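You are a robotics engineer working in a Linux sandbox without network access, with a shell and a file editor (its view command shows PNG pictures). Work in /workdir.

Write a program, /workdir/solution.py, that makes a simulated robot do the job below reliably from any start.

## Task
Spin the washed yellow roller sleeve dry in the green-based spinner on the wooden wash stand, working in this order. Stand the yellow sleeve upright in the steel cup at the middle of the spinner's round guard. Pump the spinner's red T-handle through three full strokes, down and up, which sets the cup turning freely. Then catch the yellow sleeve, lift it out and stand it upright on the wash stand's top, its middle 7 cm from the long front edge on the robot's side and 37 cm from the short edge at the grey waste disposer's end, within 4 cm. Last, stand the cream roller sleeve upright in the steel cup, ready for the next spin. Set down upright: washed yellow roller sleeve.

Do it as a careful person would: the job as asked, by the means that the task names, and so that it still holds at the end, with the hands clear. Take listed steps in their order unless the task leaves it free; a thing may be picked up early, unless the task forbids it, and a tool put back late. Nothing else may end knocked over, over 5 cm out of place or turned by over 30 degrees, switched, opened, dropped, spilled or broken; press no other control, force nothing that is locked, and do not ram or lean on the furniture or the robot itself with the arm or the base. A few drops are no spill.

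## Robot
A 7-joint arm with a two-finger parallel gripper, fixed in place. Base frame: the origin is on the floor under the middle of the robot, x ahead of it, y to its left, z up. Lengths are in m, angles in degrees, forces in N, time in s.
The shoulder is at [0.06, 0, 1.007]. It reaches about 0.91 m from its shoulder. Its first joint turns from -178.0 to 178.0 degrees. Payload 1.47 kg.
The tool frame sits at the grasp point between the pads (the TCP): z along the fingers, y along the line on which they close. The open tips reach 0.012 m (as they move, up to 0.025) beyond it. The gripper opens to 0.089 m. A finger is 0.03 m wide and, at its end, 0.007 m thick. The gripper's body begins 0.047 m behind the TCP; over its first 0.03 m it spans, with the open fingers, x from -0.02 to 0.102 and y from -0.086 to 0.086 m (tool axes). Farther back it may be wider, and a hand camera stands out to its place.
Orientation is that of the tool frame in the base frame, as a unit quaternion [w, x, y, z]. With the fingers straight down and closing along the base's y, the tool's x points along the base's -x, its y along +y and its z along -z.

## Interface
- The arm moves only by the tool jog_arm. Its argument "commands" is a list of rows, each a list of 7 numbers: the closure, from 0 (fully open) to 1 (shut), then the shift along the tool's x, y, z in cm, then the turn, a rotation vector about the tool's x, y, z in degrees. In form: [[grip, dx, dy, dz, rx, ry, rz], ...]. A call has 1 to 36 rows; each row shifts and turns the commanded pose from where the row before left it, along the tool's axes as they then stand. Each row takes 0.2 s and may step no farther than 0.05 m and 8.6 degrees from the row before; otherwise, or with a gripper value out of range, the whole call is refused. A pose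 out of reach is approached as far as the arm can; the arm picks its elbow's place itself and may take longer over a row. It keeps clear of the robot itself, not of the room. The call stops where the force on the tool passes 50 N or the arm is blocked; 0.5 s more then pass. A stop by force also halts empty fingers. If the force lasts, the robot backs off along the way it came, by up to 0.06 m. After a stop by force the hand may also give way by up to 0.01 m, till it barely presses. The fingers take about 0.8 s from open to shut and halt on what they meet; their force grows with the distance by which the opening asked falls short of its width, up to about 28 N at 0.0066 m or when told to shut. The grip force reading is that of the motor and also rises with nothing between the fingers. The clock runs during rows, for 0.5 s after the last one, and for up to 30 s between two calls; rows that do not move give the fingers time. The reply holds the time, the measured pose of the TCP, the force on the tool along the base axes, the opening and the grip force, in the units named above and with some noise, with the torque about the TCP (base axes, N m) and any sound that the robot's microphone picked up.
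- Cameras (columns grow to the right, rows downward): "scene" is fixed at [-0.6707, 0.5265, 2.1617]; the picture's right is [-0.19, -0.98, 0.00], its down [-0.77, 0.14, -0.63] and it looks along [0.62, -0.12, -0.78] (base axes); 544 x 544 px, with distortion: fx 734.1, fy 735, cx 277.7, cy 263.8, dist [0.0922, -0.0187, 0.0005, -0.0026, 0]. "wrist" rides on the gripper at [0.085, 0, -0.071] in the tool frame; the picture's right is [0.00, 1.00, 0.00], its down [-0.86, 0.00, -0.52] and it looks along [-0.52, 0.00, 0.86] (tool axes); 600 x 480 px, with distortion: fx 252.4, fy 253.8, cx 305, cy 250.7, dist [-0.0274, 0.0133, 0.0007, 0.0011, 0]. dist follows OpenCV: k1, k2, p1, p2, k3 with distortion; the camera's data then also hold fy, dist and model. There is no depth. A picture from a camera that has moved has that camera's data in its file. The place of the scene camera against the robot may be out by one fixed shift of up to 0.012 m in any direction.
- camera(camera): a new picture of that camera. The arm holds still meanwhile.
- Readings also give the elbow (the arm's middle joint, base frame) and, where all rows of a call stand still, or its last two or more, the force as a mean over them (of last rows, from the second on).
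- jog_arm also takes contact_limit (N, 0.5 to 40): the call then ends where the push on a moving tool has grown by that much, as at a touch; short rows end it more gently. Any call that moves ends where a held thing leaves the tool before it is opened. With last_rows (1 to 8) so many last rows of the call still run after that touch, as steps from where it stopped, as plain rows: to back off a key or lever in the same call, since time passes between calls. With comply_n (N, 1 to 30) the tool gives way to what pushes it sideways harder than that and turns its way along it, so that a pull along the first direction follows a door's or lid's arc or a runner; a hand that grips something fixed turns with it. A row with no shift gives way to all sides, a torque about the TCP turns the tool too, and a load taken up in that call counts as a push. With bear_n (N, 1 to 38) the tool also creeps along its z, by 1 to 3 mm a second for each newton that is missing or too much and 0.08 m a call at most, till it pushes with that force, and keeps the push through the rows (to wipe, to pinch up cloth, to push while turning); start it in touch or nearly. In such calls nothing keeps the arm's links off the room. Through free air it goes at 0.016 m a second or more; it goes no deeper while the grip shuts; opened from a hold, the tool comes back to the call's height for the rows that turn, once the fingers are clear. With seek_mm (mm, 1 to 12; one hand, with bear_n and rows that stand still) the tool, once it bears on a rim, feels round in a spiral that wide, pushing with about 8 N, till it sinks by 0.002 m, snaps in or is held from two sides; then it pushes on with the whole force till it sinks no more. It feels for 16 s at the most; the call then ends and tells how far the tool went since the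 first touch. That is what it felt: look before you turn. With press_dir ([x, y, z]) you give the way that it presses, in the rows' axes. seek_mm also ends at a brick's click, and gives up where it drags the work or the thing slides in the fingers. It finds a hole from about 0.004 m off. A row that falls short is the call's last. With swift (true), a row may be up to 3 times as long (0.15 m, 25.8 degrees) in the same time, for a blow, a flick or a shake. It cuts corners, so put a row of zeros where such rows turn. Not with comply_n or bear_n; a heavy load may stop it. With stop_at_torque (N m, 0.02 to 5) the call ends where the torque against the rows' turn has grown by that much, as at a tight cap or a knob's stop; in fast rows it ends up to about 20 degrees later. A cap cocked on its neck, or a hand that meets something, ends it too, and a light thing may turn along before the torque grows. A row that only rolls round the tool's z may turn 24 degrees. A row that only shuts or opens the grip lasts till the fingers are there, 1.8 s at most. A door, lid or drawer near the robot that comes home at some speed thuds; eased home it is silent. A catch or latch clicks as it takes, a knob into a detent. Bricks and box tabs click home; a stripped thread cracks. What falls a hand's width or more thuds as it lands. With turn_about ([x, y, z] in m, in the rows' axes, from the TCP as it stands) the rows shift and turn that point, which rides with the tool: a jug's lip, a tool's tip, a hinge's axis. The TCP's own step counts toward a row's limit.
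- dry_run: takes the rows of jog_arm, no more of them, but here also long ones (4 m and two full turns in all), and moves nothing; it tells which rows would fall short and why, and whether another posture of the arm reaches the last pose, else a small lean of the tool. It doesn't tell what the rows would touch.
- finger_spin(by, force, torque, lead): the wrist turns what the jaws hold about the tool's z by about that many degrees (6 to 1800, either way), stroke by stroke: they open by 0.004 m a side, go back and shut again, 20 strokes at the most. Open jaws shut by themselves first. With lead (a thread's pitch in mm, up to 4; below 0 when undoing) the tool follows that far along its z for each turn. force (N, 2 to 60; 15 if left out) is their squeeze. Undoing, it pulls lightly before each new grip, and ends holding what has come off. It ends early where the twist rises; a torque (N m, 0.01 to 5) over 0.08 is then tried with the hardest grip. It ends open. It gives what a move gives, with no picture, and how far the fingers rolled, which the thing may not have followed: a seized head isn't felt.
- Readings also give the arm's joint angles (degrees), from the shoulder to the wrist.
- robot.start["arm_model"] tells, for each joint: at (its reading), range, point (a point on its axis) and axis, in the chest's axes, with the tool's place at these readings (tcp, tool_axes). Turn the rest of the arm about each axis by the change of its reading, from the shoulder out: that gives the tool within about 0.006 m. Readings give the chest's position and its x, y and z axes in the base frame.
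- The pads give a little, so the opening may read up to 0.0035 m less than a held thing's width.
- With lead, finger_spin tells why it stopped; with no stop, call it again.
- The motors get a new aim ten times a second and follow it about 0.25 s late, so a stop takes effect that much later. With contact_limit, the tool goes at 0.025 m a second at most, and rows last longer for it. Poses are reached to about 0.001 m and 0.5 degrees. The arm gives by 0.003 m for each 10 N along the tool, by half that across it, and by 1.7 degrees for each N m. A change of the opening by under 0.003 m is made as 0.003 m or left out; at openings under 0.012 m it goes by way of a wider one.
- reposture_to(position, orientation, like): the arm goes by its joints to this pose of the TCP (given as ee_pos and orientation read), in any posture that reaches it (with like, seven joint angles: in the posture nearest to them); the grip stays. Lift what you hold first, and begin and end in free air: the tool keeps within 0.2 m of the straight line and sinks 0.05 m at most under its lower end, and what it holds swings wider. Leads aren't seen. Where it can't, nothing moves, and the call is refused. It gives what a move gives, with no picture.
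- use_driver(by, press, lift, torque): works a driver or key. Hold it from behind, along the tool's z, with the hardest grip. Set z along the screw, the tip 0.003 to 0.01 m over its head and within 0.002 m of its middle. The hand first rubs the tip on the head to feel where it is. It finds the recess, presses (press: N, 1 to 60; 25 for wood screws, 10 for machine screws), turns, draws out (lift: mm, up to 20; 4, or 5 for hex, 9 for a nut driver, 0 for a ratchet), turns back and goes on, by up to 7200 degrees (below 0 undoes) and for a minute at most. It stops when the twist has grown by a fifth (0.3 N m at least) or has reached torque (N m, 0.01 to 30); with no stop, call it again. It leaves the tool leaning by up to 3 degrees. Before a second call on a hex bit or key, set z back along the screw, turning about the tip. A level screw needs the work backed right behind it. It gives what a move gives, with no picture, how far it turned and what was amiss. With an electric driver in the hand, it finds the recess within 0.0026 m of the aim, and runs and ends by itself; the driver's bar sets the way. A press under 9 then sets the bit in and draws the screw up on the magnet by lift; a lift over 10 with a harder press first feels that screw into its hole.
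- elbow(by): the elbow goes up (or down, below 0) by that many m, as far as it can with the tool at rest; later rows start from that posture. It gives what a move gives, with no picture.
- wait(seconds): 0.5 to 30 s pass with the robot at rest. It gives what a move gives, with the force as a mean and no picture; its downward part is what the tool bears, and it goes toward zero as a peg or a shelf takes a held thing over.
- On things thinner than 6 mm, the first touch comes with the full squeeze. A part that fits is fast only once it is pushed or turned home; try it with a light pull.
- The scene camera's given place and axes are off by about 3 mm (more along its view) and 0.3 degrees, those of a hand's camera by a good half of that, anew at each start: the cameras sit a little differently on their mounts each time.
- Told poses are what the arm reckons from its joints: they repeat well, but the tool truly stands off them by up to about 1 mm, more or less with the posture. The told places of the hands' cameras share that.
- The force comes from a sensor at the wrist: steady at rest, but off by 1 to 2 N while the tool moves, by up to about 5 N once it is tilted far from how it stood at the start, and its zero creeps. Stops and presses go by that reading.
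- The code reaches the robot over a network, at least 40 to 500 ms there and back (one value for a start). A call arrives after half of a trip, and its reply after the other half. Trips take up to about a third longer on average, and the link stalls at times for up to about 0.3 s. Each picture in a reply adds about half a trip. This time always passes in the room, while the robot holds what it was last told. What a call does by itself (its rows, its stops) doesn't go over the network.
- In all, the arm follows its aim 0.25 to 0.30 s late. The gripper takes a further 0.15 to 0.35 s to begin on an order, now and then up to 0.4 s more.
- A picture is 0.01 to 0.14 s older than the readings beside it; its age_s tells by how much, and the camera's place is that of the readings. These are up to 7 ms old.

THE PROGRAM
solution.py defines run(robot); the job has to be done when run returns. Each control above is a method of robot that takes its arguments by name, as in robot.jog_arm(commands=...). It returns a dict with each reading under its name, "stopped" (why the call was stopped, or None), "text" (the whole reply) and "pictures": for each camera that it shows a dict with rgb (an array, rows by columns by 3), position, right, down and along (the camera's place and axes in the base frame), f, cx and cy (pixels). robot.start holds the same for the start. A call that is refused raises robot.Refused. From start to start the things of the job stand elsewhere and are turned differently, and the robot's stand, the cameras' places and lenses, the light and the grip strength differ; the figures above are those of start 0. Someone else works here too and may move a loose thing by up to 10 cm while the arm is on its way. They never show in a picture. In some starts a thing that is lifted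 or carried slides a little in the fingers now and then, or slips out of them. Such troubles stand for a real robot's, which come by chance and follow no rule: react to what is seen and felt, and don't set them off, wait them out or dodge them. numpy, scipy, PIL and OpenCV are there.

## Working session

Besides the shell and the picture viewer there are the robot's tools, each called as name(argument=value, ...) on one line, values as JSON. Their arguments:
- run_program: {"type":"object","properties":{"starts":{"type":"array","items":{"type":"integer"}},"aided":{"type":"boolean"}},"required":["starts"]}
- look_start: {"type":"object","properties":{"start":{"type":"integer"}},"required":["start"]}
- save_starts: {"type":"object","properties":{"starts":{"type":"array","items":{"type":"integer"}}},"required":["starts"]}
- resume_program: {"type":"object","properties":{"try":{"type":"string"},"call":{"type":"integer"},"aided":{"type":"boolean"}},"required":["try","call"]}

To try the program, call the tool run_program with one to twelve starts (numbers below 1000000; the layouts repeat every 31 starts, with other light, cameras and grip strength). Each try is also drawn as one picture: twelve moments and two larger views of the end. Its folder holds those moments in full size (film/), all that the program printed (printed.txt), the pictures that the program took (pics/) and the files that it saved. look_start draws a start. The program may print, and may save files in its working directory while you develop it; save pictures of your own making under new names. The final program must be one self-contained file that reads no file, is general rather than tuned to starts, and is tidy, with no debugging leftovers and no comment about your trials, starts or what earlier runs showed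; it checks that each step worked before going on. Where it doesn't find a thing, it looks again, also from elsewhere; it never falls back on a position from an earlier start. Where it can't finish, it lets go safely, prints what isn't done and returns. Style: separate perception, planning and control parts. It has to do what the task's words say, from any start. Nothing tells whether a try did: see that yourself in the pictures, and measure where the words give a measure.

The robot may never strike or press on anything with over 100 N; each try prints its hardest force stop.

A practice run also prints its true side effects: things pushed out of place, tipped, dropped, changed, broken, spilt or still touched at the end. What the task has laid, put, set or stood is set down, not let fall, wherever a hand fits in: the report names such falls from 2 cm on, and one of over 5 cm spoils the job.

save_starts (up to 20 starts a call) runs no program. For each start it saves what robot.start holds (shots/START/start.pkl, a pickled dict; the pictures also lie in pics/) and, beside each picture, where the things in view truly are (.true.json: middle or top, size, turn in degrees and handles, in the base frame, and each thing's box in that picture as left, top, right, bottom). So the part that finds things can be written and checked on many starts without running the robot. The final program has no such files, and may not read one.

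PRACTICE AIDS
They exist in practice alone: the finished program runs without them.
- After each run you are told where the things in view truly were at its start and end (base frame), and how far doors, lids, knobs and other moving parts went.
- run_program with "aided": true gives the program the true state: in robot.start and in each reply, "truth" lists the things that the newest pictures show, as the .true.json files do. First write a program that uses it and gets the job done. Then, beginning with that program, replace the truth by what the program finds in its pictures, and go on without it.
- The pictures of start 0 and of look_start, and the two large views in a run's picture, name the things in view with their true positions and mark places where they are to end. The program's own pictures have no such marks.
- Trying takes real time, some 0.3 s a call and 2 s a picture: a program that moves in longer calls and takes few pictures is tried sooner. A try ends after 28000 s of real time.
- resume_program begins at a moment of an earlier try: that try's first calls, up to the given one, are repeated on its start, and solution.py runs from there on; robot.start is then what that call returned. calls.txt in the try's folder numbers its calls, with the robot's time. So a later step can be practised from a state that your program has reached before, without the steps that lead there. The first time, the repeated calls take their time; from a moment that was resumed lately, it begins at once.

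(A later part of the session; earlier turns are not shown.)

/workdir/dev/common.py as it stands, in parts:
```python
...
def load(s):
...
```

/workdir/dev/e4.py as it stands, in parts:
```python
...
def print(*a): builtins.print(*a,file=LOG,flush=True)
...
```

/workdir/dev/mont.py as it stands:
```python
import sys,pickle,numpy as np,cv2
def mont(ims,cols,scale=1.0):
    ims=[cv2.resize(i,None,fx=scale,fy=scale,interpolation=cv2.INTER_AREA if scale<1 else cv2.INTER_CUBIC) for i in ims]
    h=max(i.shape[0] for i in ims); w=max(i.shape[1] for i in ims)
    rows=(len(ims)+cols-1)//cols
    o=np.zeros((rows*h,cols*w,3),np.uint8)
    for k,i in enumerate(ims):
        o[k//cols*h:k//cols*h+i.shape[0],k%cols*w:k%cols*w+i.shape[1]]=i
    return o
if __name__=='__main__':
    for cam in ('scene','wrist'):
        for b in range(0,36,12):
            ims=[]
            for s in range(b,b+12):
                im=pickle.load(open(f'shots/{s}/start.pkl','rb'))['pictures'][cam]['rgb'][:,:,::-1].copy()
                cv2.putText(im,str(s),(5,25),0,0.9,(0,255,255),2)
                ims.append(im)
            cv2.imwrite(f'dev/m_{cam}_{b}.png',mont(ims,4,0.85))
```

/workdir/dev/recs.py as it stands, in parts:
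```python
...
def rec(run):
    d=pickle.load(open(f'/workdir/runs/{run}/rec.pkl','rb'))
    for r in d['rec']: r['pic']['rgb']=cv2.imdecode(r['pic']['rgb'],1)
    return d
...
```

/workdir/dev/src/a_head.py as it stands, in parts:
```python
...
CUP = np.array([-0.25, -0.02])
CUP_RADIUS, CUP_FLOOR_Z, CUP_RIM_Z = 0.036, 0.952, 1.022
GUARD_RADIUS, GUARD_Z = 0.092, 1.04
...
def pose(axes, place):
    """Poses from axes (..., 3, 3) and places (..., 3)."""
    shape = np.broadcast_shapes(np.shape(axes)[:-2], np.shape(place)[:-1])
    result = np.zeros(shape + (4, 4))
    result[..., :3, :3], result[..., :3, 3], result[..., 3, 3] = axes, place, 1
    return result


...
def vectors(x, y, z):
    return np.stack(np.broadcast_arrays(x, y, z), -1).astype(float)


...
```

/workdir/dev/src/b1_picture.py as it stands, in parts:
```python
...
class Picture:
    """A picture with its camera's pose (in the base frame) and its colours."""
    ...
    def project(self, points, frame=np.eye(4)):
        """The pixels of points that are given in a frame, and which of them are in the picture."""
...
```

```bash
cd /workdir/dev; cat aided2.py e4.py common.py recs.py tcoarse.py
```

```text
import pickle
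np.set_printoptions(precision=4,suppress=True,linewidth=200)
NAMES={'yellow':'washed roller sleeve','cream':'roller sleeve'}
class Lost(Exception): pass
class Job:
    def __init__(s,robot):
        s.robot=robot;s.hand=Hand(robot);s.th={};s.rec=[];s.truth(robot.start);th=s.th
        yaw=np.radians(th['wash stand top']['yaw'] if 'wash stand top' in th else th['roller spinner cup']['yaw'])
        R=turn([0,0,yaw]);c=np.array(th['wash stand top']['top']) if 'wash stand top' in th else np.array(th['roller spinner plunger']['centre'])-R@[-.1,-.02,0]
        s.stand=floor_frame(c[0],c[1],yaw);s.inv=np.linalg.inv(s.stand);s.pl=Planner(Arm(robot.start),s.stand);s.rng=s.pl.random
        p=robot.start['pictures']['wrist'];s.cam=np.linalg.inv(s.hand.pose)@pose(np.array([p['right'],p['down'],p['along']]).T,p['position'])
        s.held=None;s.last={}
    def truth(s,r):
        t=r.get('truth') or []
        if isinstance(t,dict): t=t.get('things',[])
        for x in t: s.th[x['name']]=x
        return [x['name'] for x in t]
    def at(s,n): return carry(s.inv,np.array(s.th[NAMES[n]]['centre']))
    @property
    def tool(s): return s.inv@s.hand.pose
    def watch(s):
        seen=s.truth(s.hand.readings)
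        for n in NAMES:
            if NAMES[n] in s.th and n!=s.held:
                if n in s.last and np.linalg.norm(s.last[n]-s.at(n))>0.003: print('   !!MOVED',n,s.last[n],s.at(n),s.th[NAMES[n]].get('tilt'),s.hand.readings['clock'])
                s.last[n]=s.at(n)
        if s.held: s.last.pop(s.held,None)
    def inhand(s):
        if not s.held: return ''
        return 'inhand %s tilt %s'%((s.at(s.held)-carry(s.tool@GRIP,np.array([0,0,SLEEVE_HEIGHT/2]))).round(4)*1000,s.th[NAMES[s.held]].get('tilt'))
    def look(s,tag,cam='wrist'):
        r=s.robot.camera(camera=cam);seen=s.truth(r)
        p=dict(r['pictures'][cam]);p['rgb']=cv2.imencode('.png',p['rgb'])[1]
        s.rec.append(dict(tag=tag,cam=cam,pic=p,tool=s.hand.pose,gap=s.hand.gap,truth={k:s.th[k] for k in seen}))
        print('   look',tag,[(n,s.at(n).round(3).tolist(),s.th[NAMES[n]].get('tilt')) for n in NAMES if NAMES[n] in seen],s.inhand())
    def go(s,T,pace=1.0,tag=''):
        for k in range(4):
            pred,g=s.pl.follow(s.hand.joints[None],s.tool[None],T[None],FURNITURE)
            st=s.hand.move(s.stand@T,pace);e=s.tool[:3,3]-T[:3,3];s.watch()
            print('  %-8s t %.1f err %s %.1f dq %.0f g %.2f gap %.4f ff %.1f F %s %s %s %s'%(tag,s.hand.readings['clock'],(e*1000).round(1),np.degrees(np.linalg.norm(turn_between(s.tool,T))),np.abs(np.degrees(s.hand.joints-pred[0])).max(),g[0],s.hand.gap,s.hand.readings['finger_force'],s.hand.readings['force'],s.inhand(),'!!STOP '+st if st else '',s.hand.readings.get('sound','')))
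            if st and 'left the tool' in st:
                s.look('left');s.hand.jog(np.zeros((5,6)));s.look('left2');s.look('left2','scene')
                print('   after stop gap',s.hand.gap,s.hand.readings['finger_force'],s.hand.readings['force'])
                if s.held and np.linalg.norm(s.at(s.held)-carry(s.tool@GRIP,np.array([0,0,SLEEVE_HEIGHT/2])))>0.03: raise Lost()
                continue
            if st: raise Unfinished(st)
            if np.linalg.norm(e)>0.01: raise Unfinished('off')
            return
    def plan(s,st):
        steps=s.pl.plan(s.hand.joints,s.tool,st);print(' plan',s.pl.info,[len(w) for w,_ in steps]);return steps
    def view(s,tag,targets,solids,*a):
        (way,route),=s.plan([Stage(*view_routes(s.rng,s.cam,np.array(targets),solids,*a),solids)])
        for T in way+[route[0]]: s.go(T,tag=tag)
        s.look(tag)
    def transfer(s,name,src_cup,dst_cup):
        other='cream' if name=='yellow' else 'yellow';fix=FURNITURE+PLUNGER
        rev=lambda r:(r[0][:,::-1],r[1])
        for attempt in range(4):
            sol=fix+[sleeve_solid(s.at(other)[:2])];P=s.at(name);O=s.at(other)
            a=Stage(*cup_routes(s.rng,sol),sol+[sleeve_solid(CUP,CUP_FLOOR_Z)]) if src_cup else Stage(*table_routes(s.rng,P[:2],sol),sol+[sleeve_solid(P[:2])])
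            b=Stage(*rev(cup_routes(s.rng,sol) if dst_cup else table_routes(s.rng,GOAL,sol)),sol,GRIP)
            (w1,r1),(w2,r2)=s.plan([a,b])
            for T in w1+[r1[0]]: s.go(T,tag='to')
            s.look('before '+name)
            if NAMES[name] not in s.rec[-1]['truth'] : s.look('scene','scene')
            if np.linalg.norm((s.at(name)-P)[:2])>0.004 or np.linalg.norm((s.at(other)-O)[:2])>0.004: print('!!MOVED',s.at(name)-P,s.at(other)-O);continue
            if src_cup: r1=r1.copy();r1[:3]=shifted(r1[:3],[*(P[:2]-CUP),0])
            s.go(r1[1],0.5,'at');s.look('at '+name)
            if np.linalg.norm((s.at(name)-P)[:2])>0.004: print('!!MOVED late',s.at(name)-P);s.go(r1[0],0.5);continue
            break
        s.held=name
        s.hand.set_gap(GRIP_GAP);print('  gap',s.hand.gap,s.hand.readings['finger_force'],s.hand.readings['clock']);s.look('gripped '+name)
        path=list(r1[2:])+w2+list(r2[:-2]);prev=r1[1]
        for k,T in enumerate(path):
            if np.allclose(T,prev): continue
            prev=T;s.go(T,0.6,'carry')
            if k in(0,len(path)-1): s.look('carry '+name)
        off=s.at(name)-carry(s.tool@GRIP,np.array([0,0,SLEEVE_HEIGHT/2]))
        T=shifted(r2[-2],-off)
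        if not dst_cup: s.go(shifted(T,[0,0,0.02]),0.6,'down')
        else: s.go(shifted(r2[-3],-off),0.5,'align')
        offs=[(0,0)]+[(r*np.cos(a),r*np.sin(a)) for r,n in((.0025,6),(.005,12)) for a in np.arange(n)*2*np.pi/n]
        for d in offs:
            if d!=(0,0):
                s.hand.raise_by(0.008,0.008);Q=shifted(T,[*d,0]);Q[2,3]=s.tool[2,3];s.go(Q,0.5,'peck')
            s.hand.jog(np.zeros((3,6)));F0=np.array(s.hand.readings['force']);T0=np.array(s.hand.readings['wrist_torque'])
            st=s.hand.raise_by(T[2,3]-s.tool[2,3]-0.01,0.005,contact_limit=2);s.watch()
            print('  lower',(st or '')[:60],(s.tool[:3,3]-T[:3,3])*1000,s.hand.readings['clock'],s.inhand(),'F',(s.hand.readings['force']-F0)@s.stand[:3,:3],'T',(s.hand.readings['wrist_torque']-T0)@s.stand[:3,:3])
            if s.tool[2,3]-T[2,3]<0.02: break
            s.hand.raise_by(-0.001,0.001);s.hand.jog(np.zeros((4,6)))
            print('  !!RIM',s.at(name)[:2]-CUP,'F',(s.hand.readings['force']-F0)@s.stand[:3,:3],'T',(s.hand.readings['wrist_torque']-T0)@s.stand[:3,:3])
        else: raise Unfinished('rim')
        s.look('seated '+name)
        s.hand.set_gap(OPEN_GAP);s.held=None;print('  gap',s.hand.gap)
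        s.go(r2[-1],0.5,'back');s.look('after '+name)
    def tr(s,name,src_cup,dst_cup):
        for k in range(3):
            try: return s.transfer(name,src_cup,dst_cup)
            except Lost:
                s.held=None;print('!!LOST',s.th[NAMES[name]],s.at(name))
                s.hand.set_gap(OPEN_GAP);s.go(backed_off(s.tool,0.07,0.01),0.5,'back');s.look('lost');s.look('lost','scene');print('!!LOST',s.th[NAMES[name]],s.at(name))
                if (s.th[NAMES[name]].get('tilt') or 0)>10: raise Unfinished('fell')
                src_cup=np.linalg.norm(s.at(name)[:2]-CUP)<0.01
                if src_cup and dst_cup: return
    def pump(s):
        sol=[sleeve_solid(s.at('cream')[:2]),sleeve_solid(CUP,CUP_FLOOR_Z)]
        (way,r),=s.plan([Stage(*pump_routes(s.rng,FURNITURE+sol),FURNITURE+PLUNGER+sol)])
        for T in way+[r[0]]: s.go(T,tag='to')
        h=s.hand;s.look('before handle');h.set_gap(0);s.go(r[1],0.5,'at');h.jog(np.zeros((3,6)));F0=np.array(h.readings['force']);top=r[1][2,3]-HOVER
        print('  gap',h.gap,h.readings['finger_force'],h.readings['force'],r[1][:3,2])
        def step(ds,tag):
            st=h.jog([np.append(h.pose[2,:3]*d,np.zeros(3)) for d in ds]+[np.zeros(6)]*2);s.truth(h.readings)
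            print('  ',tag,'cmd %.1f'%((cmd+sum(ds))*1000),st,((s.tool[:3,3]-r[1][:3,3]+[0,0,HOVER])*1000).round(1),((h.readings['force']-F0)@s.stand[:3,:3]).round(1),h.readings['clock'],s.th['roller spinner plunger']['now'],h.gap)
            if st: raise Unfinished(st)
            return cmd+sum(ds)
        def rows(d,size): n=int(np.ceil(abs(d)/size));return [d/n]*n
        cmd=HOVER;depth=STROKE
        for k in range(3):
            cmd=step(([HOVER-cmd,0] if k else [])+rows(-HOVER-.002,.006)+rows(-(depth-.022),.02)+[-.01,-.006,-.004],'down')
            if k==0:
              for j in range(10):
                z=s.tool[2,3];d=max(0.005,STROKE-(top-z));cmd=step(rows(-d,.006),'more')
                if z-s.tool[2,3]<0.4*d: break
              depth=-cmd;s.look('pushed')
            cmd=step(rows(-.004-cmd,.025),'up')
        cmd=step([HOVER-cmd],'off')
        s.go(r[-1],0.5,'back');h.set_gap(OPEN_GAP);s.look('after handle')
    def run(s):
        blind=FURNITURE+[box((-.4,.2),(-.2,.1),(.9,1.16))]
        zone=[(x,-.17,z) for x in(-.38,.08) for z in(.9,1.13)]+[(-.34,.07,1.04),(-.1,.03,1.14)]
        s.view('over',zone,blind,(.35,.6),(35,65))
        sol=FURNITURE+PLUNGER+[sleeve_solid(s.at(n)[:2]) for n in NAMES]
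        s.view('cup',[(x,y,z) for x in(-.345,-.09) for y in(-.11,.07) for z in (.94,1.1)],sol,(.25,.33),(45,70))
        s.view('over2',[(*s.at(n)[:2],z) for n in NAMES for z in(.9,1.13)]+[(-.25,-.02,1.02)],sol,(.28,.4),(40,65))
        s.tr('yellow',False,True);s.pump();s.tr('yellow',True,False);s.tr('cream',False,True)
        print('DONE')
def run(robot):
    j=Job(robot)
    try: j.run()
    except Unfinished as e: print('NOT DONE',e)
    finally: pickle.dump(dict(rec=j.rec,stand=j.stand),open('rec.pkl','wb'))

import builtins
LOG=open('log.txt','w')
def print(*a): builtins.print(*a,file=LOG,flush=True)
def slipstudy(s):
    blind=FURNITURE+[box((-.4,.2),(-.2,.1),(.9,1.16))]
    name='yellow';h=s.hand
    for n,gap in enumerate([.042,.034,.0,.042,.034,.0,.038,.03]):
        sol=FURNITURE+PLUNGER+[sleeve_solid(s.at('cream')[:2])];P=s.at(name)
        (w1,r1),=s.plan([Stage(*table_routes(s.rng,P[:2],sol),sol+[sleeve_solid(P[:2])])])
        for T in w1+[r1[0]]: s.go(T,tag='to')
        s.go(r1[1],0.5,'at');s.robot.camera(camera='wrist');s.held=name;h.set_gap(gap);s.watch()
        print('GRIP',gap,h.gap,h.readings['finger_force'],s.inhand())
        up=r1[1][2,:3];side=r1[1][0,:3];lost=False
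        for d in [up*.02,up*.02,up*.02,up*.02]+[side*.03,-side*.03]*4+[side*0]*3+[-up*.02]*3:
            st=h.jog([np.append(d/2,np.zeros(3))]*2);s.watch()
            print('   t %.1f z %.3f gap %.4f ff %.1f Fz %.1f'%(h.readings['clock'],s.tool[2,3]-r1[1][2,3],h.gap,h.readings['finger_force'],h.readings['force'][2]),s.inhand(),st or '')
            if np.linalg.norm(s.at(s.held)-carry(s.tool@GRIP,np.array([0,0,SLEEVE_HEIGHT/2])))>0.045: lost=True;break
        if not lost: h.raise_by(-0.04,0.005,contact_limit=2)
        h.set_gap(OPEN_GAP);s.held=None;s.go(backed_off(s.tool,.08,.02),.5,'back');s.truth(s.robot.camera(camera='wrist'))
        print('END',s.at(name),s.th[NAMES[name]].get('tilt'))
        if s.th[NAMES[name]].get('tilt',0)>10: return
Job.run=slipstudy
import json,pickle,numpy as np,cv2
def load(s):
    d=pickle.load(open(f'/workdir/shots/{s}/start.pkl','rb'))
    th={}
    for c in ('scene','wrist'):
        for t in json.load(open(f'/workdir/shots/{s}/pics/000_{c}.true.json'))['things']:
            th[t['name']]=t
    yawd=th['wash stand top']['yaw'] if 'wash stand top' in th else th['roller spinner cup']['yaw']
    yaw=np.radians(yawd)
    R=np.array([[np.cos(yaw),-np.sin(yaw),0],[np.sin(yaw),np.cos(yaw),0],[0,0,1]])
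    if 'wash stand top' in th: c=np.array(th['wash stand top']['top'])
    else: c=np.array(th['roller spinner plunger']['centre'])-R@[-0.1,-0.02,0.222]
    c=c.copy(); c[2]=0
    return d,th,R,c
def proj(p,P):
    P=np.asarray(P,float); q=P-p['position']
    x=q@p['right'];y=q@p['down'];z=q@p['along']
    x=x/z;y=y/z;r2=x*x+y*y;k1,k2,p1,p2,k3=p['dist']
    g=1+k1*r2+k2*r2*r2+k3*r2**3
    xd=x*g+2*p1*x*y+p2*(r2+2*x*x); yd=y*g+p1*(r2+2*y*y)+2*p2*x*y
    return np.stack([p['f']*xd+p['cx'],p['fy']*yd+p['cy']],-1)
def ray(p,uv):
    K=np.array([[p['f'],0,p['cx']],[0,p['fy'],p['cy']],[0,0,1]])
    n=cv2.undistortPoints(np.asarray(uv,float).reshape(-1,1,2),K,np.array(p['dist'],float)).reshape(-1,2)
    d=n[:,:1]*p['right']+n[:,1:]*p['down']+p['along']
    return d/np.linalg.norm(d,axis=1,keepdims=True)
import pickle,sys,cv2,numpy as np
from mont import mont
def rec(run):
    d=pickle.load(open(f'/workdir/runs/{run}/rec.pkl','rb'))
    for r in d['rec']: r['pic']['rgb']=cv2.imdecode(r['pic']['rgb'],1)
    return d
if __name__=='__main__':
    tag=sys.argv[1];sc=float(sys.argv[2]);cols=int(sys.argv[3]);ims=[]
    for run in sys.argv[4:]:
        for r in rec(run)['rec']:
            if any(r['tag'].startswith(t) for t in tag.split(',')):
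                im=cv2.resize(r['pic']['rgb'][:,:,::-1],(int(600*sc),int(480*sc)),interpolation=cv2.INTER_AREA);cv2.putText(im,run+' '+r['tag'],(4,14),0,.45,(255,0,255),1);ims.append(im)
    cv2.imwrite('o.png',mont(ims,cols))
import sys,time
exec(open('src/a_head.py').read()+open('src/b1_picture.py').read())
from common import load
np.set_printoptions(precision=3,suppress=True,linewidth=170)
out=[]
for s in map(int,sys.argv[1:]):
    d,th,R,c=load(s);stand=pose(R,c);t=time.time()
    F,q=find_stand([Picture(p) for p in d['pictures'].values()],np.random.default_rng(0))
    E=np.linalg.inv(stand)@F;e=carry(E,np.array([-.17,-.05,0]))-[-.17,-.05,0]
    out.append('%d:q%.2f e%.0f a%.1f'%(s,q,np.linalg.norm(e)*1000,np.degrees(np.arctan2(E[1,0],E[0,0]))))
print('  '.join(out),time.time()-t)
```

```bash
cd /workdir/dev; export OMP_NUM_THREADS=1 OPENBLAS_NUM_THREADS=1; python tcoarse.py $(seq 40 99); python recs.py over,cup 0.6 3 015_start9 015_start10 015_start11
```

```text
Traceback (most recent call last):
  File "/workdir/dev/tcoarse.py", line 7, in <module>
    d,th,R,c=load(s);stand=pose(R,c);t=time.time()
             ~~~~^^^
  File "/workdir/dev/common.py", line 8, in load
    yawd=th['wash stand top']['yaw'] if 'wash stand top' in th else th['roller spinner cup']['yaw']
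                                                                    ~~^^^^^^^^^^^^^^^^^^^^^^
KeyError: 'roller spinner cup'
```

View /workdir/dev/o.png

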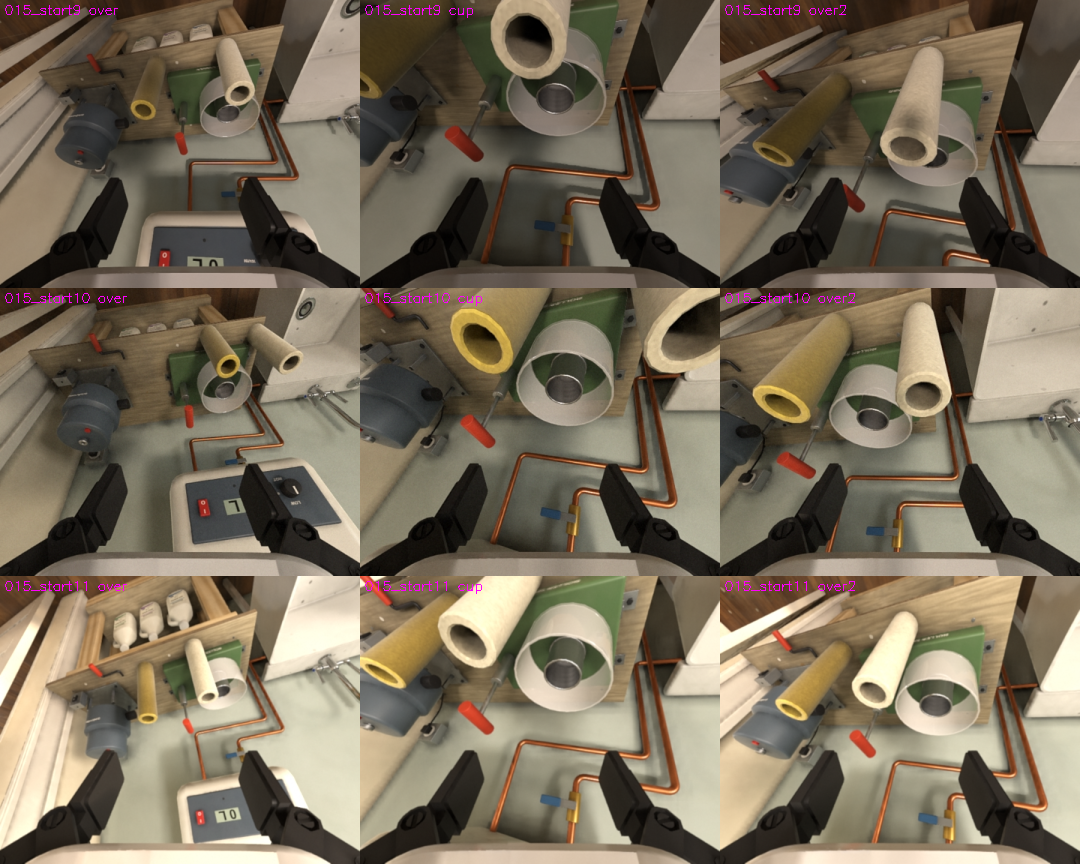

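```bash
cd /workdir/dev; export OMP_NUM_THREADS=1 OPENBLAS_NUM_THREADS=1
python - <<'E'
import json
for s in range(40,100):
    th={}
    for c in ('scene','wrist'):
        for t in json.load(open(f'/workdir/shots/{s}/pics/000_{c}.true.json'))['things']: th[t['name']]=t
    if 'wash stand top' not in th: print(s,list(th))
E
python - <<'E'
import json
print(json.dumps(json.load(open('/workdir/shots/0/pics/000_scene.true.json')))[:3000])
E
```

```text
84 ['washed roller sleeve', 'roller spinner cup', 'roller spinner plunger', 'roller sleeve', 'water heater switch', 'water heater thermostat', 'waste disposer reset button']
87 ['washed roller sleeve', 'roller spinner plunger', 'roller sleeve', 'water heater switch', 'water heater thermostat']
89 ['washed roller sleeve', 'roller spinner cup', 'roller spinner plunger', 'roller sleeve', 'waste disposer reset button', 'water heater switch']
90 ['washed roller sleeve', 'roller spinner plunger', 'roller sleeve']
{"time_s": 0.0, "things": [{"name": "washed roller sleeve", "centre": [0.291, 0.31, 1.014], "size": [0.06, 0.052, 0.228], "yaw": -45.0, "tilt": 0, "foot_top_z": [0.9, 1.128], "box": [278, 190, 309, 284]}, {"name": "roller spinner cup", "top": [0.177, 0.615, 0.952], "size": [0.064, 0.064], "yaw": -45.0}, {"name": "roller spinner plunger", "centre": [0.283, 0.509, 1.122], "handles": [[0.283, 0.509, 1.143]], "moves": "slides", "axis": [0.0, 0.0, -1.0], "now": -0.0, "shut_open": [0.0, 0.08], "box": [169, 202, 211, 252]}, {"name": "wash stand top", "top": [0.368, 0.453, 0.9], "size": [0.76, 0.36], "yaw": -45.0}, {"name": "roller sleeve", "centre": [0.192, 0.382, 1.014], "size": [0.06, 0.052, 0.228], "yaw": 140.0, "tilt": 0, "foot_top_z": [0.9, 1.128], "box": [249, 233, 282, 327]}, {"name": "waste disposer reset button", "centre":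 [0.47, 0.265, 1.162], "handles": [[0.47, 0.265, 1.165]], "moves": "slides", "axis": [0.0, 0.0, -1.0], "now": -0.0, "shut_open": [0.0, 0.003], "box": [293, 120, 301, 127]}, {"name": "water heater switch", "centre": [0.262, 0.475, 1.415], "handles": [[0.261, 0.473, 1.404]], "moves": "turns", "axis": [-0.71, 0.71, 0.0], "pivot": [0.262, 0.475, 1.415], "now": -7.0, "shut_open": [-7.0, 7.0], "box": [192, 89, 202, 110]}, {"name": "water heater thermostat", "centre": [0.138, 0.59, 1.405], "handles": [[0.135, 0.588, 1.405]], "moves": "turns", "axis": [0.71, 0.71, 0.0], "pivot": [0.145, 0.598, 1.405], "now": 0.0, "shut_open": [0.0, 160.0], "box": [116, 156, 140, 181]}]}
```

```bash
cd /workdir/dev; export OMP_NUM_THREADS=1 OPENBLAS_NUM_THREADS=1
python - <<'E'
s=open('common.py').read()
s=s.replace("""    yawd=th['wash stand top']['yaw'] if 'wash stand top' in th else th['roller spinner cup']['yaw']
""","""    if 'wash stand top' not in th and 'roller spinner cup' not in th: yawd=load(s%31)[1]['wash stand top']['yaw'] if 'wash stand top' in load(s%31)[1] else load(s%31)[1]['roller spinner cup']['yaw']
    else: yawd=th['wash stand top']['yaw'] if 'wash stand top' in th else th['roller spinner cup']['yaw']
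""")
open('common.py','w').write(s)
E
python tcoarse.py $(seq 40 99)
python - <<'E'
from common import *
for s in [0,31,62,93,22,53,84,25,56,87,28,59,90]:
    d,th,R,c=load(s)
    print(s,c.round(3),np.degrees(np.arctan2(R[1,0],R[0,0])).round(),[((np.array(th[n]['centre'])-c)@R).round(3)[:2] for n in('washed roller sleeve','roller sleeve') if n in th],np.round(d['ee_pos'],3))
E
```

```text
40:q0.88 e14 a-0.2  41:q0.90 e5 a-0.1  42:q0.87 e10 a-2.8  43:q0.73 e10 a-1.5  44:q0.98 e4 a-0.3  45:q0.51 e43 a1.2  46:q0.85 e1 a-0.8  47:q0.85 e6 a-0.1  48:q0.89 e0 a0.1  49:q0.65 e2 a0.2  50:q0.94 e8 a-0.1  51:q0.99 e6 a-1.0  52:q0.74 e15 a-0.8  53:q0.93 e7 a-0.8  54:q0.89 e6 a0.1  55:q0.72 e8 a-0.9  56:q0.80 e10 a-0.6  57:q0.89 e7 a-1.3  58:q0.74 e36 a-1.1  59:q0.95 e5 a0.2  60:q0.90 e5 a-0.3  61:q0.61 e6 a0.6  62:q0.89 e14 a-0.4  63:q0.81 e4 a0.2  64:q0.90 e7 a-1.2  65:q0.85 e3 a0.5  66:q0.90 e7 a-0.8  67:q0.93 e7 a0.4  68:q0.75 e4 a0.4  69:q0.81 e10 a-0.7  70:q0.88 e3 a0.3  71:q0.90 e6 a-1.2  72:q0.85 e1 a-0.8  73:q0.91 e11 a-1.4  74:q0.78 e7 a-1.2  75:q0.80 e8 a-0.5  76:q0.84 e11 a-0.5  77:q0.87 e4 a0.1  78:q0.77 e1 a-1.0  79:q0.89 e10 a-0.5  80:q0.89 e3 a-0.1  81:q0.86 e6 a0.7  82:q0.81 e6 a-0.9  83:q0.79 e9 a0.4  84:q0.97 e6 a1.1  85:q0.89 e5 a-0.7  86:q0.71 e22 a-0.1  87:q0.79 e17 a2.5  88:q0.91 e3 a-0.5  89:q0.89 e15 a-2.9  90:q0.84 e1 a0.8  91:q0.80 e7 a-0.1  92:q0.76 e10 a-0.2  93:q0.97 e1 a-0.2  94:q0.82 e7 a-0.8  95:q0.82 e15 a-3.5  96:q0.47 e46 a20.1  97:q0.74 e5 a0.1  98:q0.85 e18 a5.4  99:q0.77 e5 a-0.9 0.37400126457214355
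0 [0.368 0.453 0.   ] -45.0 [array([ 0.047, -0.156]), array([-0.074, -0.175])] [0.27  0.172 1.372]
31 [0.368 0.453 0.   ] -45.0 [array([ 0.047, -0.156]), array([-0.074, -0.175])] [0.263 0.182 1.372]
62 [0.368 0.453 0.   ] -45.0 [array([ 0.047, -0.156]), array([-0.074, -0.175])] [0.327 0.014 1.23 ]
93 [0.368 0.453 0.   ] -45.0 [array([ 0.047, -0.156]), array([-0.074, -0.175])] [0.234 0.219 1.373]
22 [0.368 0.453 0.   ] -45.0 [array([-0.013, -0.129]), array([-0.112, -0.164])] [0.326 0.022 1.23 ]
53 [0.368 0.453 0.   ] -45.0 [array([-0.014, -0.13 ]), array([-0.112, -0.163])] [0.24  0.212 1.373]
84 [0.368 0.452 0.   ] -45.0 [array([-0.014, -0.13 ]), array([-0.113, -0.163])] [0.192 0.256 1.373]
25 [ 0.68 -0.09  0.  ] -90.0 [array([ 0.022, -0.163]), array([-0.166, -0.168])] [ 0.307 -0.093  1.373]
56 [ 0.68 -0.09  0.  ] -90.0 [array([ 0.022, -0.163]), array([-0.166, -0.168])] [0.246 0.206 1.372]
87 [ 0.68 -0.09  0.  ] -90.0 [array([ 0.022, -0.163]), array([-0.166, -0.168])] [ 0.306 -0.097  1.373]
28 [ 0.73 -0.14  0.  ] -90.0 [array([ 0.04 , -0.161]), array([-0.101, -0.174])] [0.311 0.077 1.373]
59 [ 0.73 -0.14  0.  ] -90.0 [array([ 0.04 , -0.161]), array([-0.101, -0.174])] [0.31  0.083 1.373]
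90 [ 0.73 -0.14  0.  ] -90.0 [array([ 0.04 , -0.161]), array([-0.101, -0.174])] [ 0.22  -0.233  1.373]
```

```bash
cd /workdir/dev; python - <<'E'
import cv2,numpy as np
from mont import mont
ims=[]
for s in (96,45,58,98):
    for c in ('scene','wrist'):
        im=cv2.imread(f'/workdir/shots/{s}/pics/000_{c}.png');im=cv2.resize(im,(450,400),interpolation=cv2.INTER_AREA);cv2.putText(im,str(s),(4,16),0,.6,(255,0,255),2);ims.append(im)
cv2.imwrite('o.png',mont(ims,4))
E
```

```text
(no output)
```

View /workdir/dev/o.png

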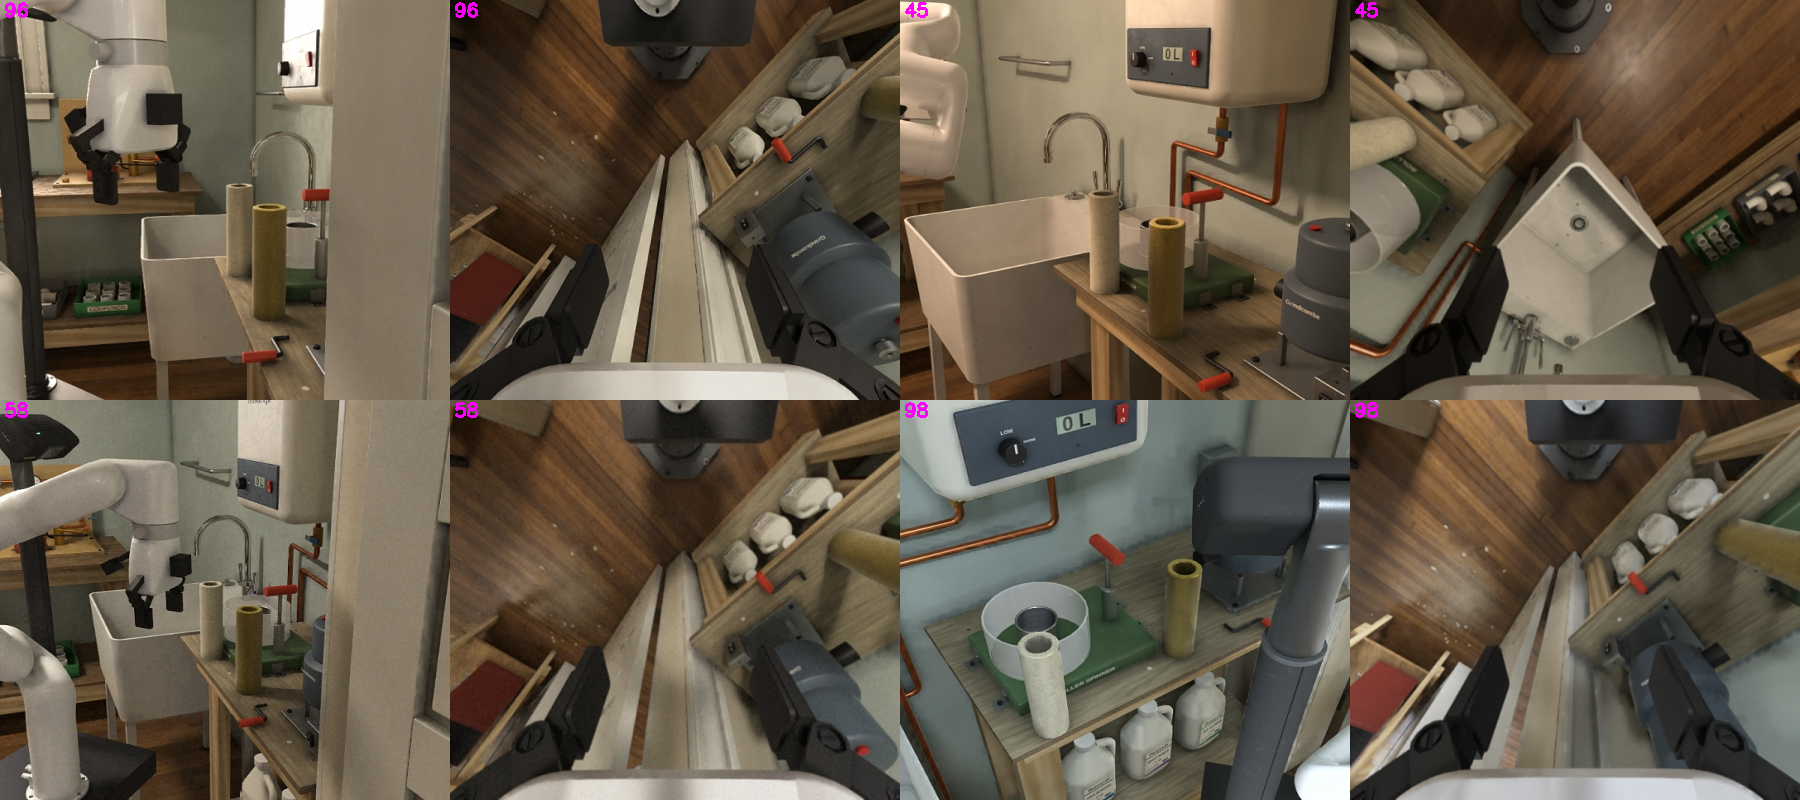

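```bash
cd /workdir/dev; python - <<'E'
import cv2,numpy as np
from mont import mont
from recs import rec
ims=[]
for run,n in (('015_start11','cream'),('015_start15','yellow'),('015_start9','cream')):
    R=[r for r in rec(run)['rec'] if r['tag'].endswith(n) and r['cam']=='wrist'][:5]
    for r in R:
        im=cv2.resize(r['pic']['rgb'][:,:,::-1],(390,312),interpolation=cv2.INTER_AREA);cv2.putText(im,run+' '+r['tag'],(4,14),0,.45,(255,0,255),1);ims.append(im)
cv2.imwrite('o.png',mont(ims,5))
E
python -c "
import pickle;d=pickle.load(open('/workdir/shots/0/start.pkl','rb'));print(d['arm_model']['range'])"
```

```text
[[-175.0, 175.0], [-116.0, 118.0], [-175.0, 175.0], [-3.0, 181.0], [-175.0, 175.0], [-95.0, 178.0], [-175.0, 175.0]]
```

View /workdir/dev/o.png

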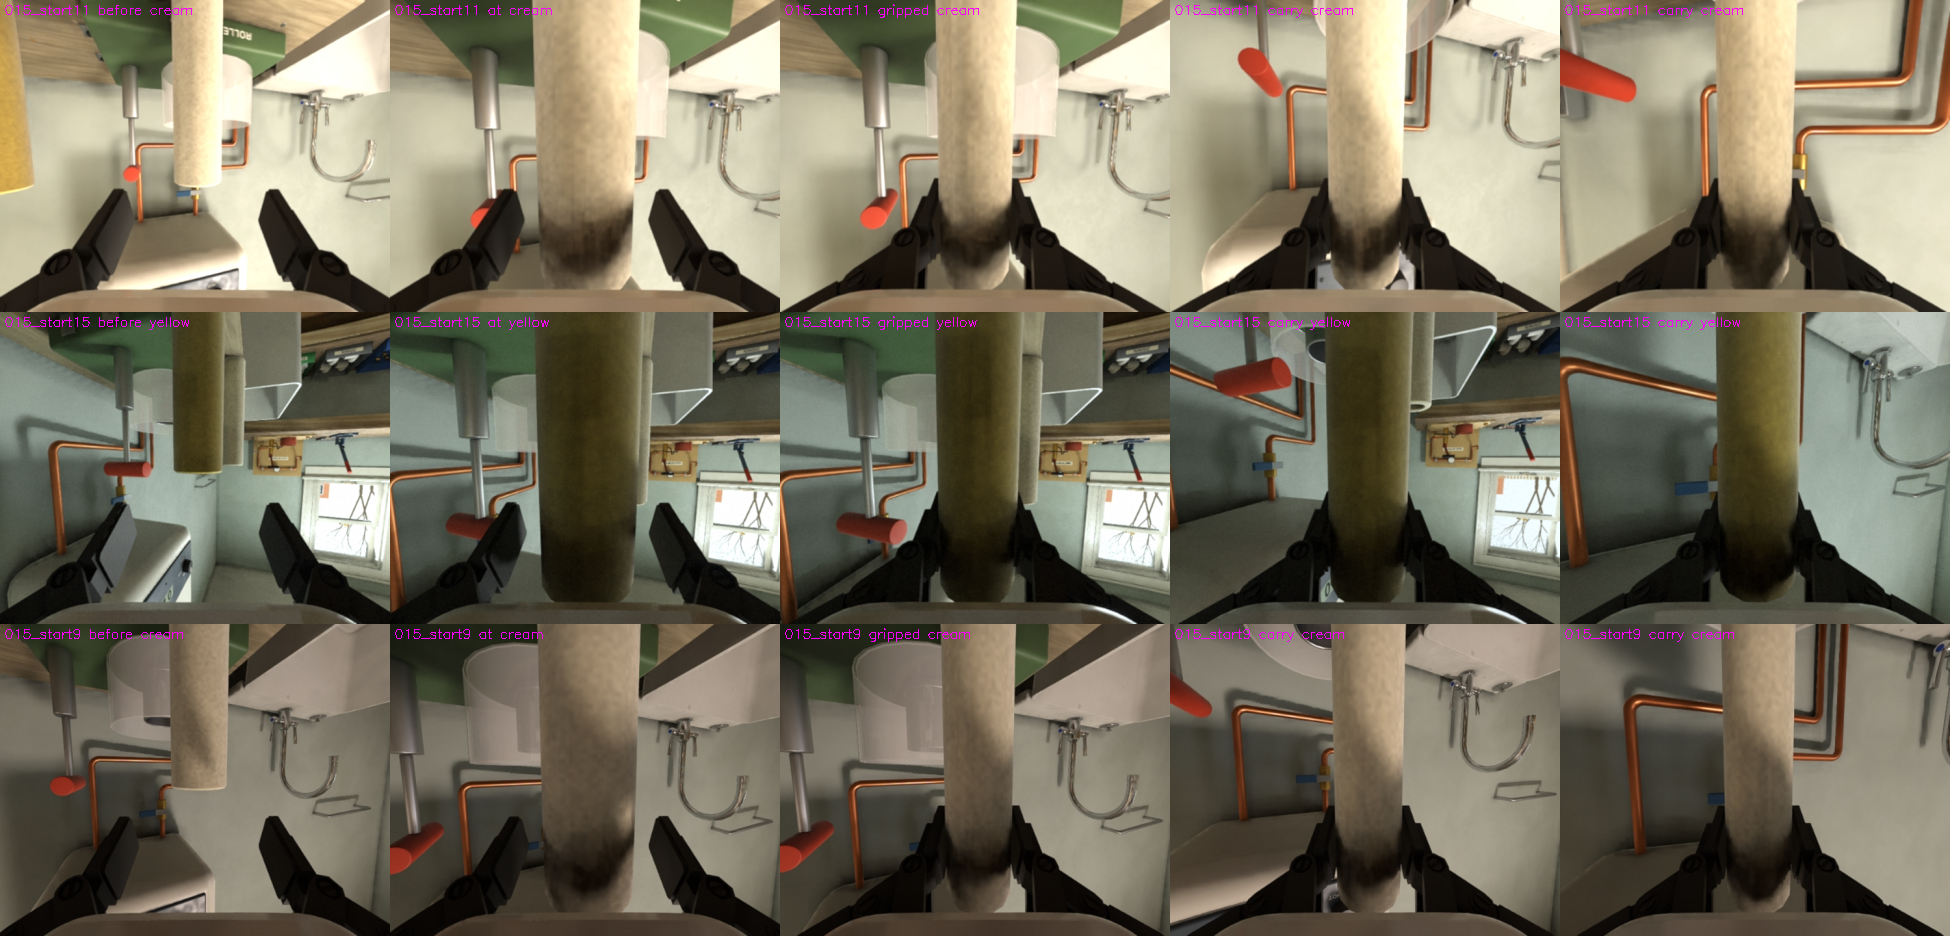

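```bash
cd /workdir/dev; cat > pbase.py <<'E'
import sys,time,pickle,glob,os
exec(open('src/a_head.py').read()+open('src/b1_picture.py').read())
from recs import rec
from mont import mont
np.set_printoptions(precision=3,suppress=True,linewidth=190)
RUNS=sorted(os.path.basename(os.path.dirname(p)) for p in glob.glob('/workdir/runs/01[345]_*/rec.pkl'))
def crop(pic,stand,P,half,zoom,curves=()):
    c,_=pic.project(np.array(P,float),stand);x0,y0=np.round(c-half).astype(int)
    M=np.array([[zoom,0,-x0*zoom+(zoom-1)/2],[0,zoom,-y0*zoom+(zoom-1)/2]],float)
    im=cv2.warpAffine(pic.rgb[:,:,::-1].astype(np.uint8),M,(int(2*half*zoom),)*2,flags=cv2.INTER_CUBIC)
    for cu in curves:
        px,ins=pic.project(cu,stand)
        for p in px[ins]: cv2.circle(im,tuple(np.round((M@[*p,1])*16).astype(int)),16,(255,0,255),-1,cv2.LINE_AA,4)
    return im
def ring(c,r,z,n=40): a=np.arange(n)*2*np.pi/n;return vectors(c[0]+r*np.cos(a),c[1]+r*np.sin(a),z)
E
python - <<'E'
exec(open('pbase.py').read())
ims=[]
for run in RUNS[:6]:
    d=rec(run);r=[r for r in d['rec'] if r['tag']=='cup'][0];p=Picture(r['pic'])
    ims.append(crop(p,d['stand'],[*CUP,1.0],110,2.8,[ring(CUP,CUP_RADIUS,CUP_RIM_Z,16),ring(CUP,GUARD_RADIUS,GUARD_Z,24)]))
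cv2.imwrite('o.png',mont(ims,3));print(RUNS)
E
```

```text
['013_start2', '013_start5', '014_start1', '014_start3', '014_start4', '014_start6', '014_start7', '014_start8', '015_start10', '015_start11', '015_start12', '015_start13', '015_start14', '015_start15', '015_start16', '015_start28', '015_start8', '015_start9']
```

View /workdir/dev/o.png

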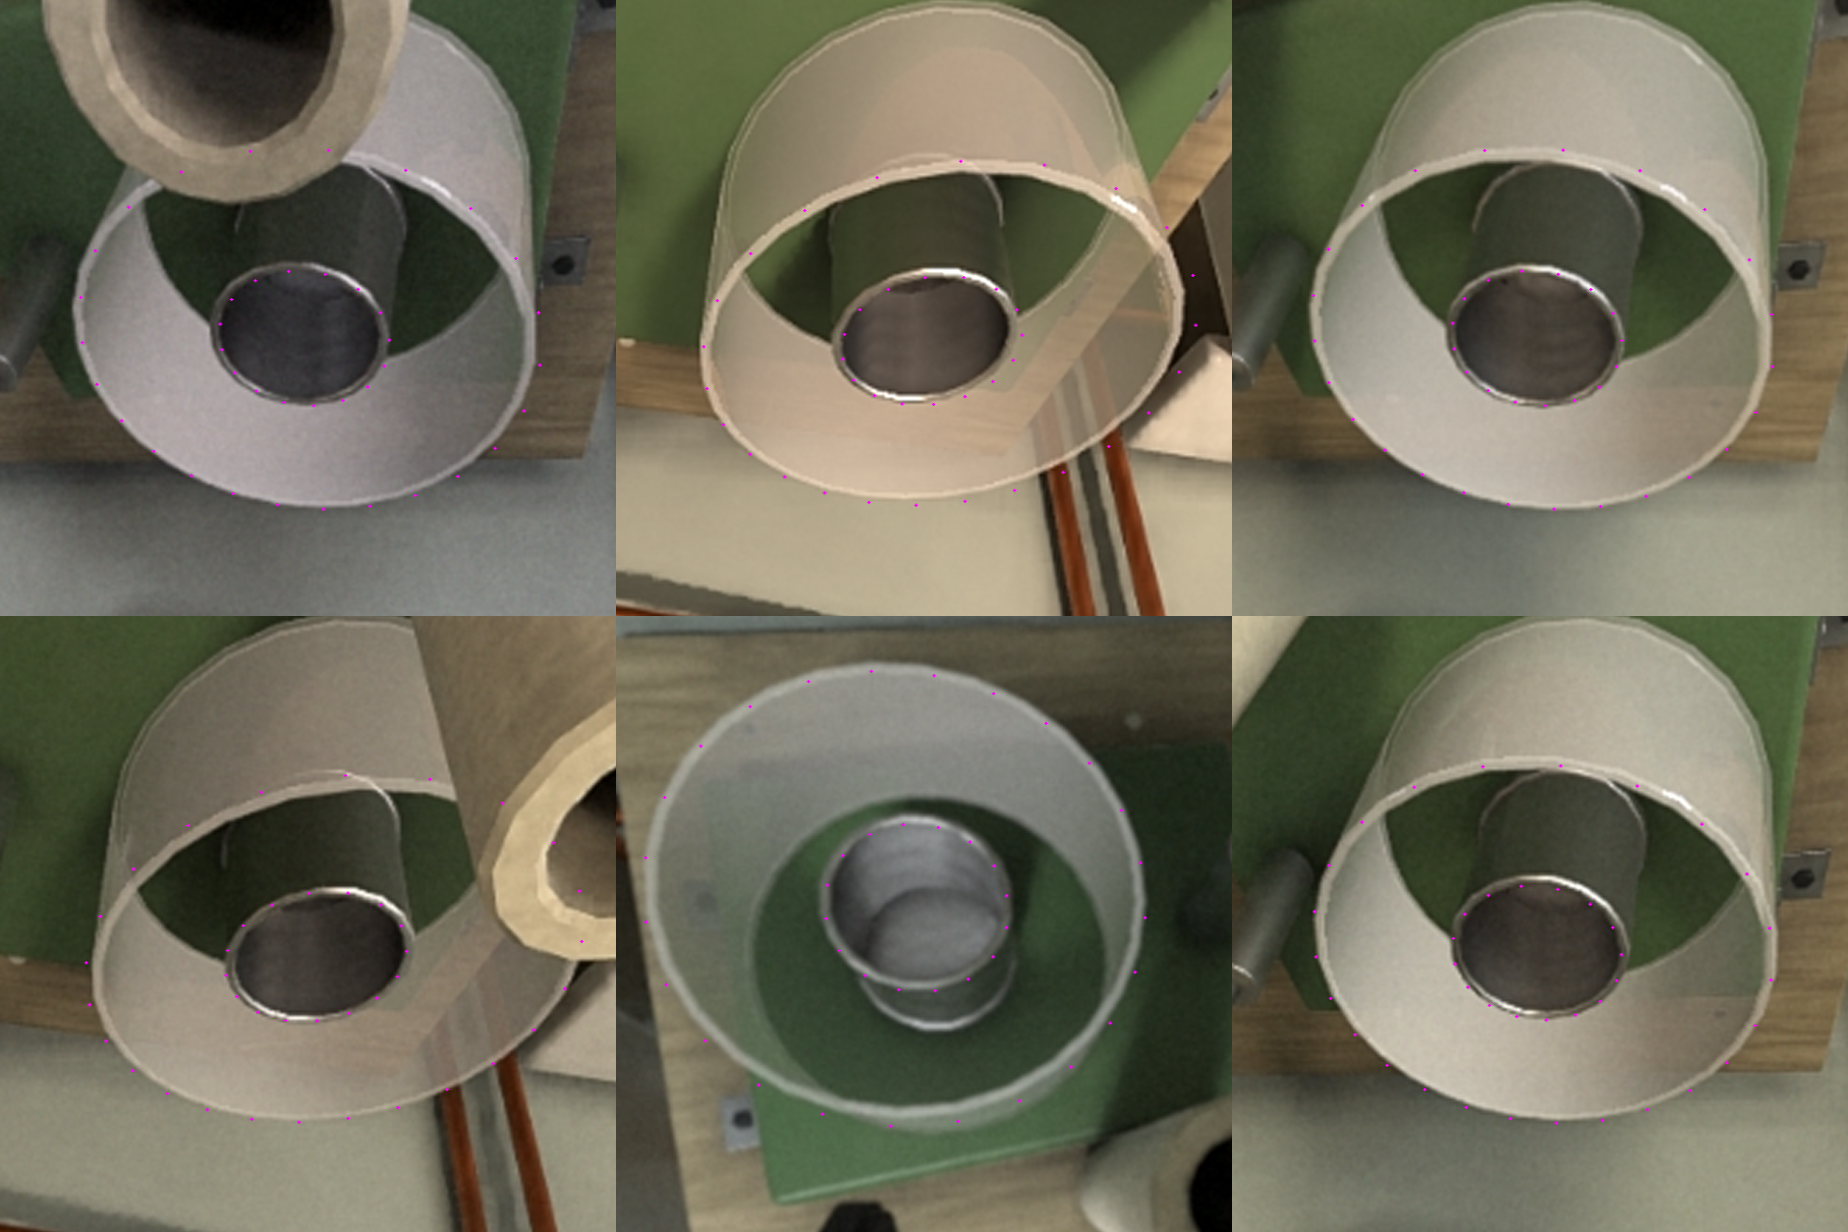

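```bash
cd /workdir/dev; python - <<'E'
exec(open('pbase.py').read())
from common import load
C=[];ims=[]
for s in range(0,100):
    d,th,R,c=load(s);p=Picture(d['pictures']['wrist']);w,x,y,z=d['orientation'];T=pose(Rotation.from_quat([x,y,z,w]).as_matrix(),d['ee_pos'])
    M=np.linalg.inv(T)@p.camera;C.append([*M[:3,3]*1000,*np.degrees(Rotation.from_matrix(M[:3,:3]).as_rotvec()),*p.focal,*p.centre,*p.lens[:2],d['finger_gap']*1000,*p.size])
C=np.array(C);print(C.mean(0));print(C.std(0));print(C[:4])
for run in RUNS[:4]:
    d=rec(run);r=[r for r in d['rec'] if r['tag']=='cup'][0]
    im=r['pic']['rgb'][260:480,:,::-1];im=(255*(im/255.)**0.55).astype(np.uint8)
    ims.append(cv2.resize(im,None,fx=1.6,fy=1.6,interpolation=cv2.INTER_CUBIC))
cv2.imwrite('o.png',mont(ims,2))
E
```

```text
[ 84.978  -0.116 -70.016 -24.395 -24.389  87.584 252.4   253.8   305.    250.7    -0.027   0.013  88.808 600.    480.   ]
[0.865 0.718 0.191 0.067 0.068 0.064 0.    0.    0.    0.    0.    0.    0.074 0.    0.   ]
[[ 84.039   0.628 -70.133 -24.489 -24.38   87.781 252.4   253.8   305.    250.7    -0.027   0.013  88.8   600.    480.   ]
 [ 84.26    0.112 -70.268 -24.376 -24.512  87.424 252.4   253.8   305.    250.7    -0.027   0.013  88.7   600.    480.   ]
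 [ 84.2    -0.9   -70.    -24.459 -24.392  87.536 252.4   253.8   305.    250.7    -0.027   0.013  88.8   600.    480.   ]
 [ 84.34   -0.1   -69.931 -24.53  -24.347  87.497 252.4   253.8   305.    250.7    -0.027   0.013  88.8   600.    480.   ]]
```

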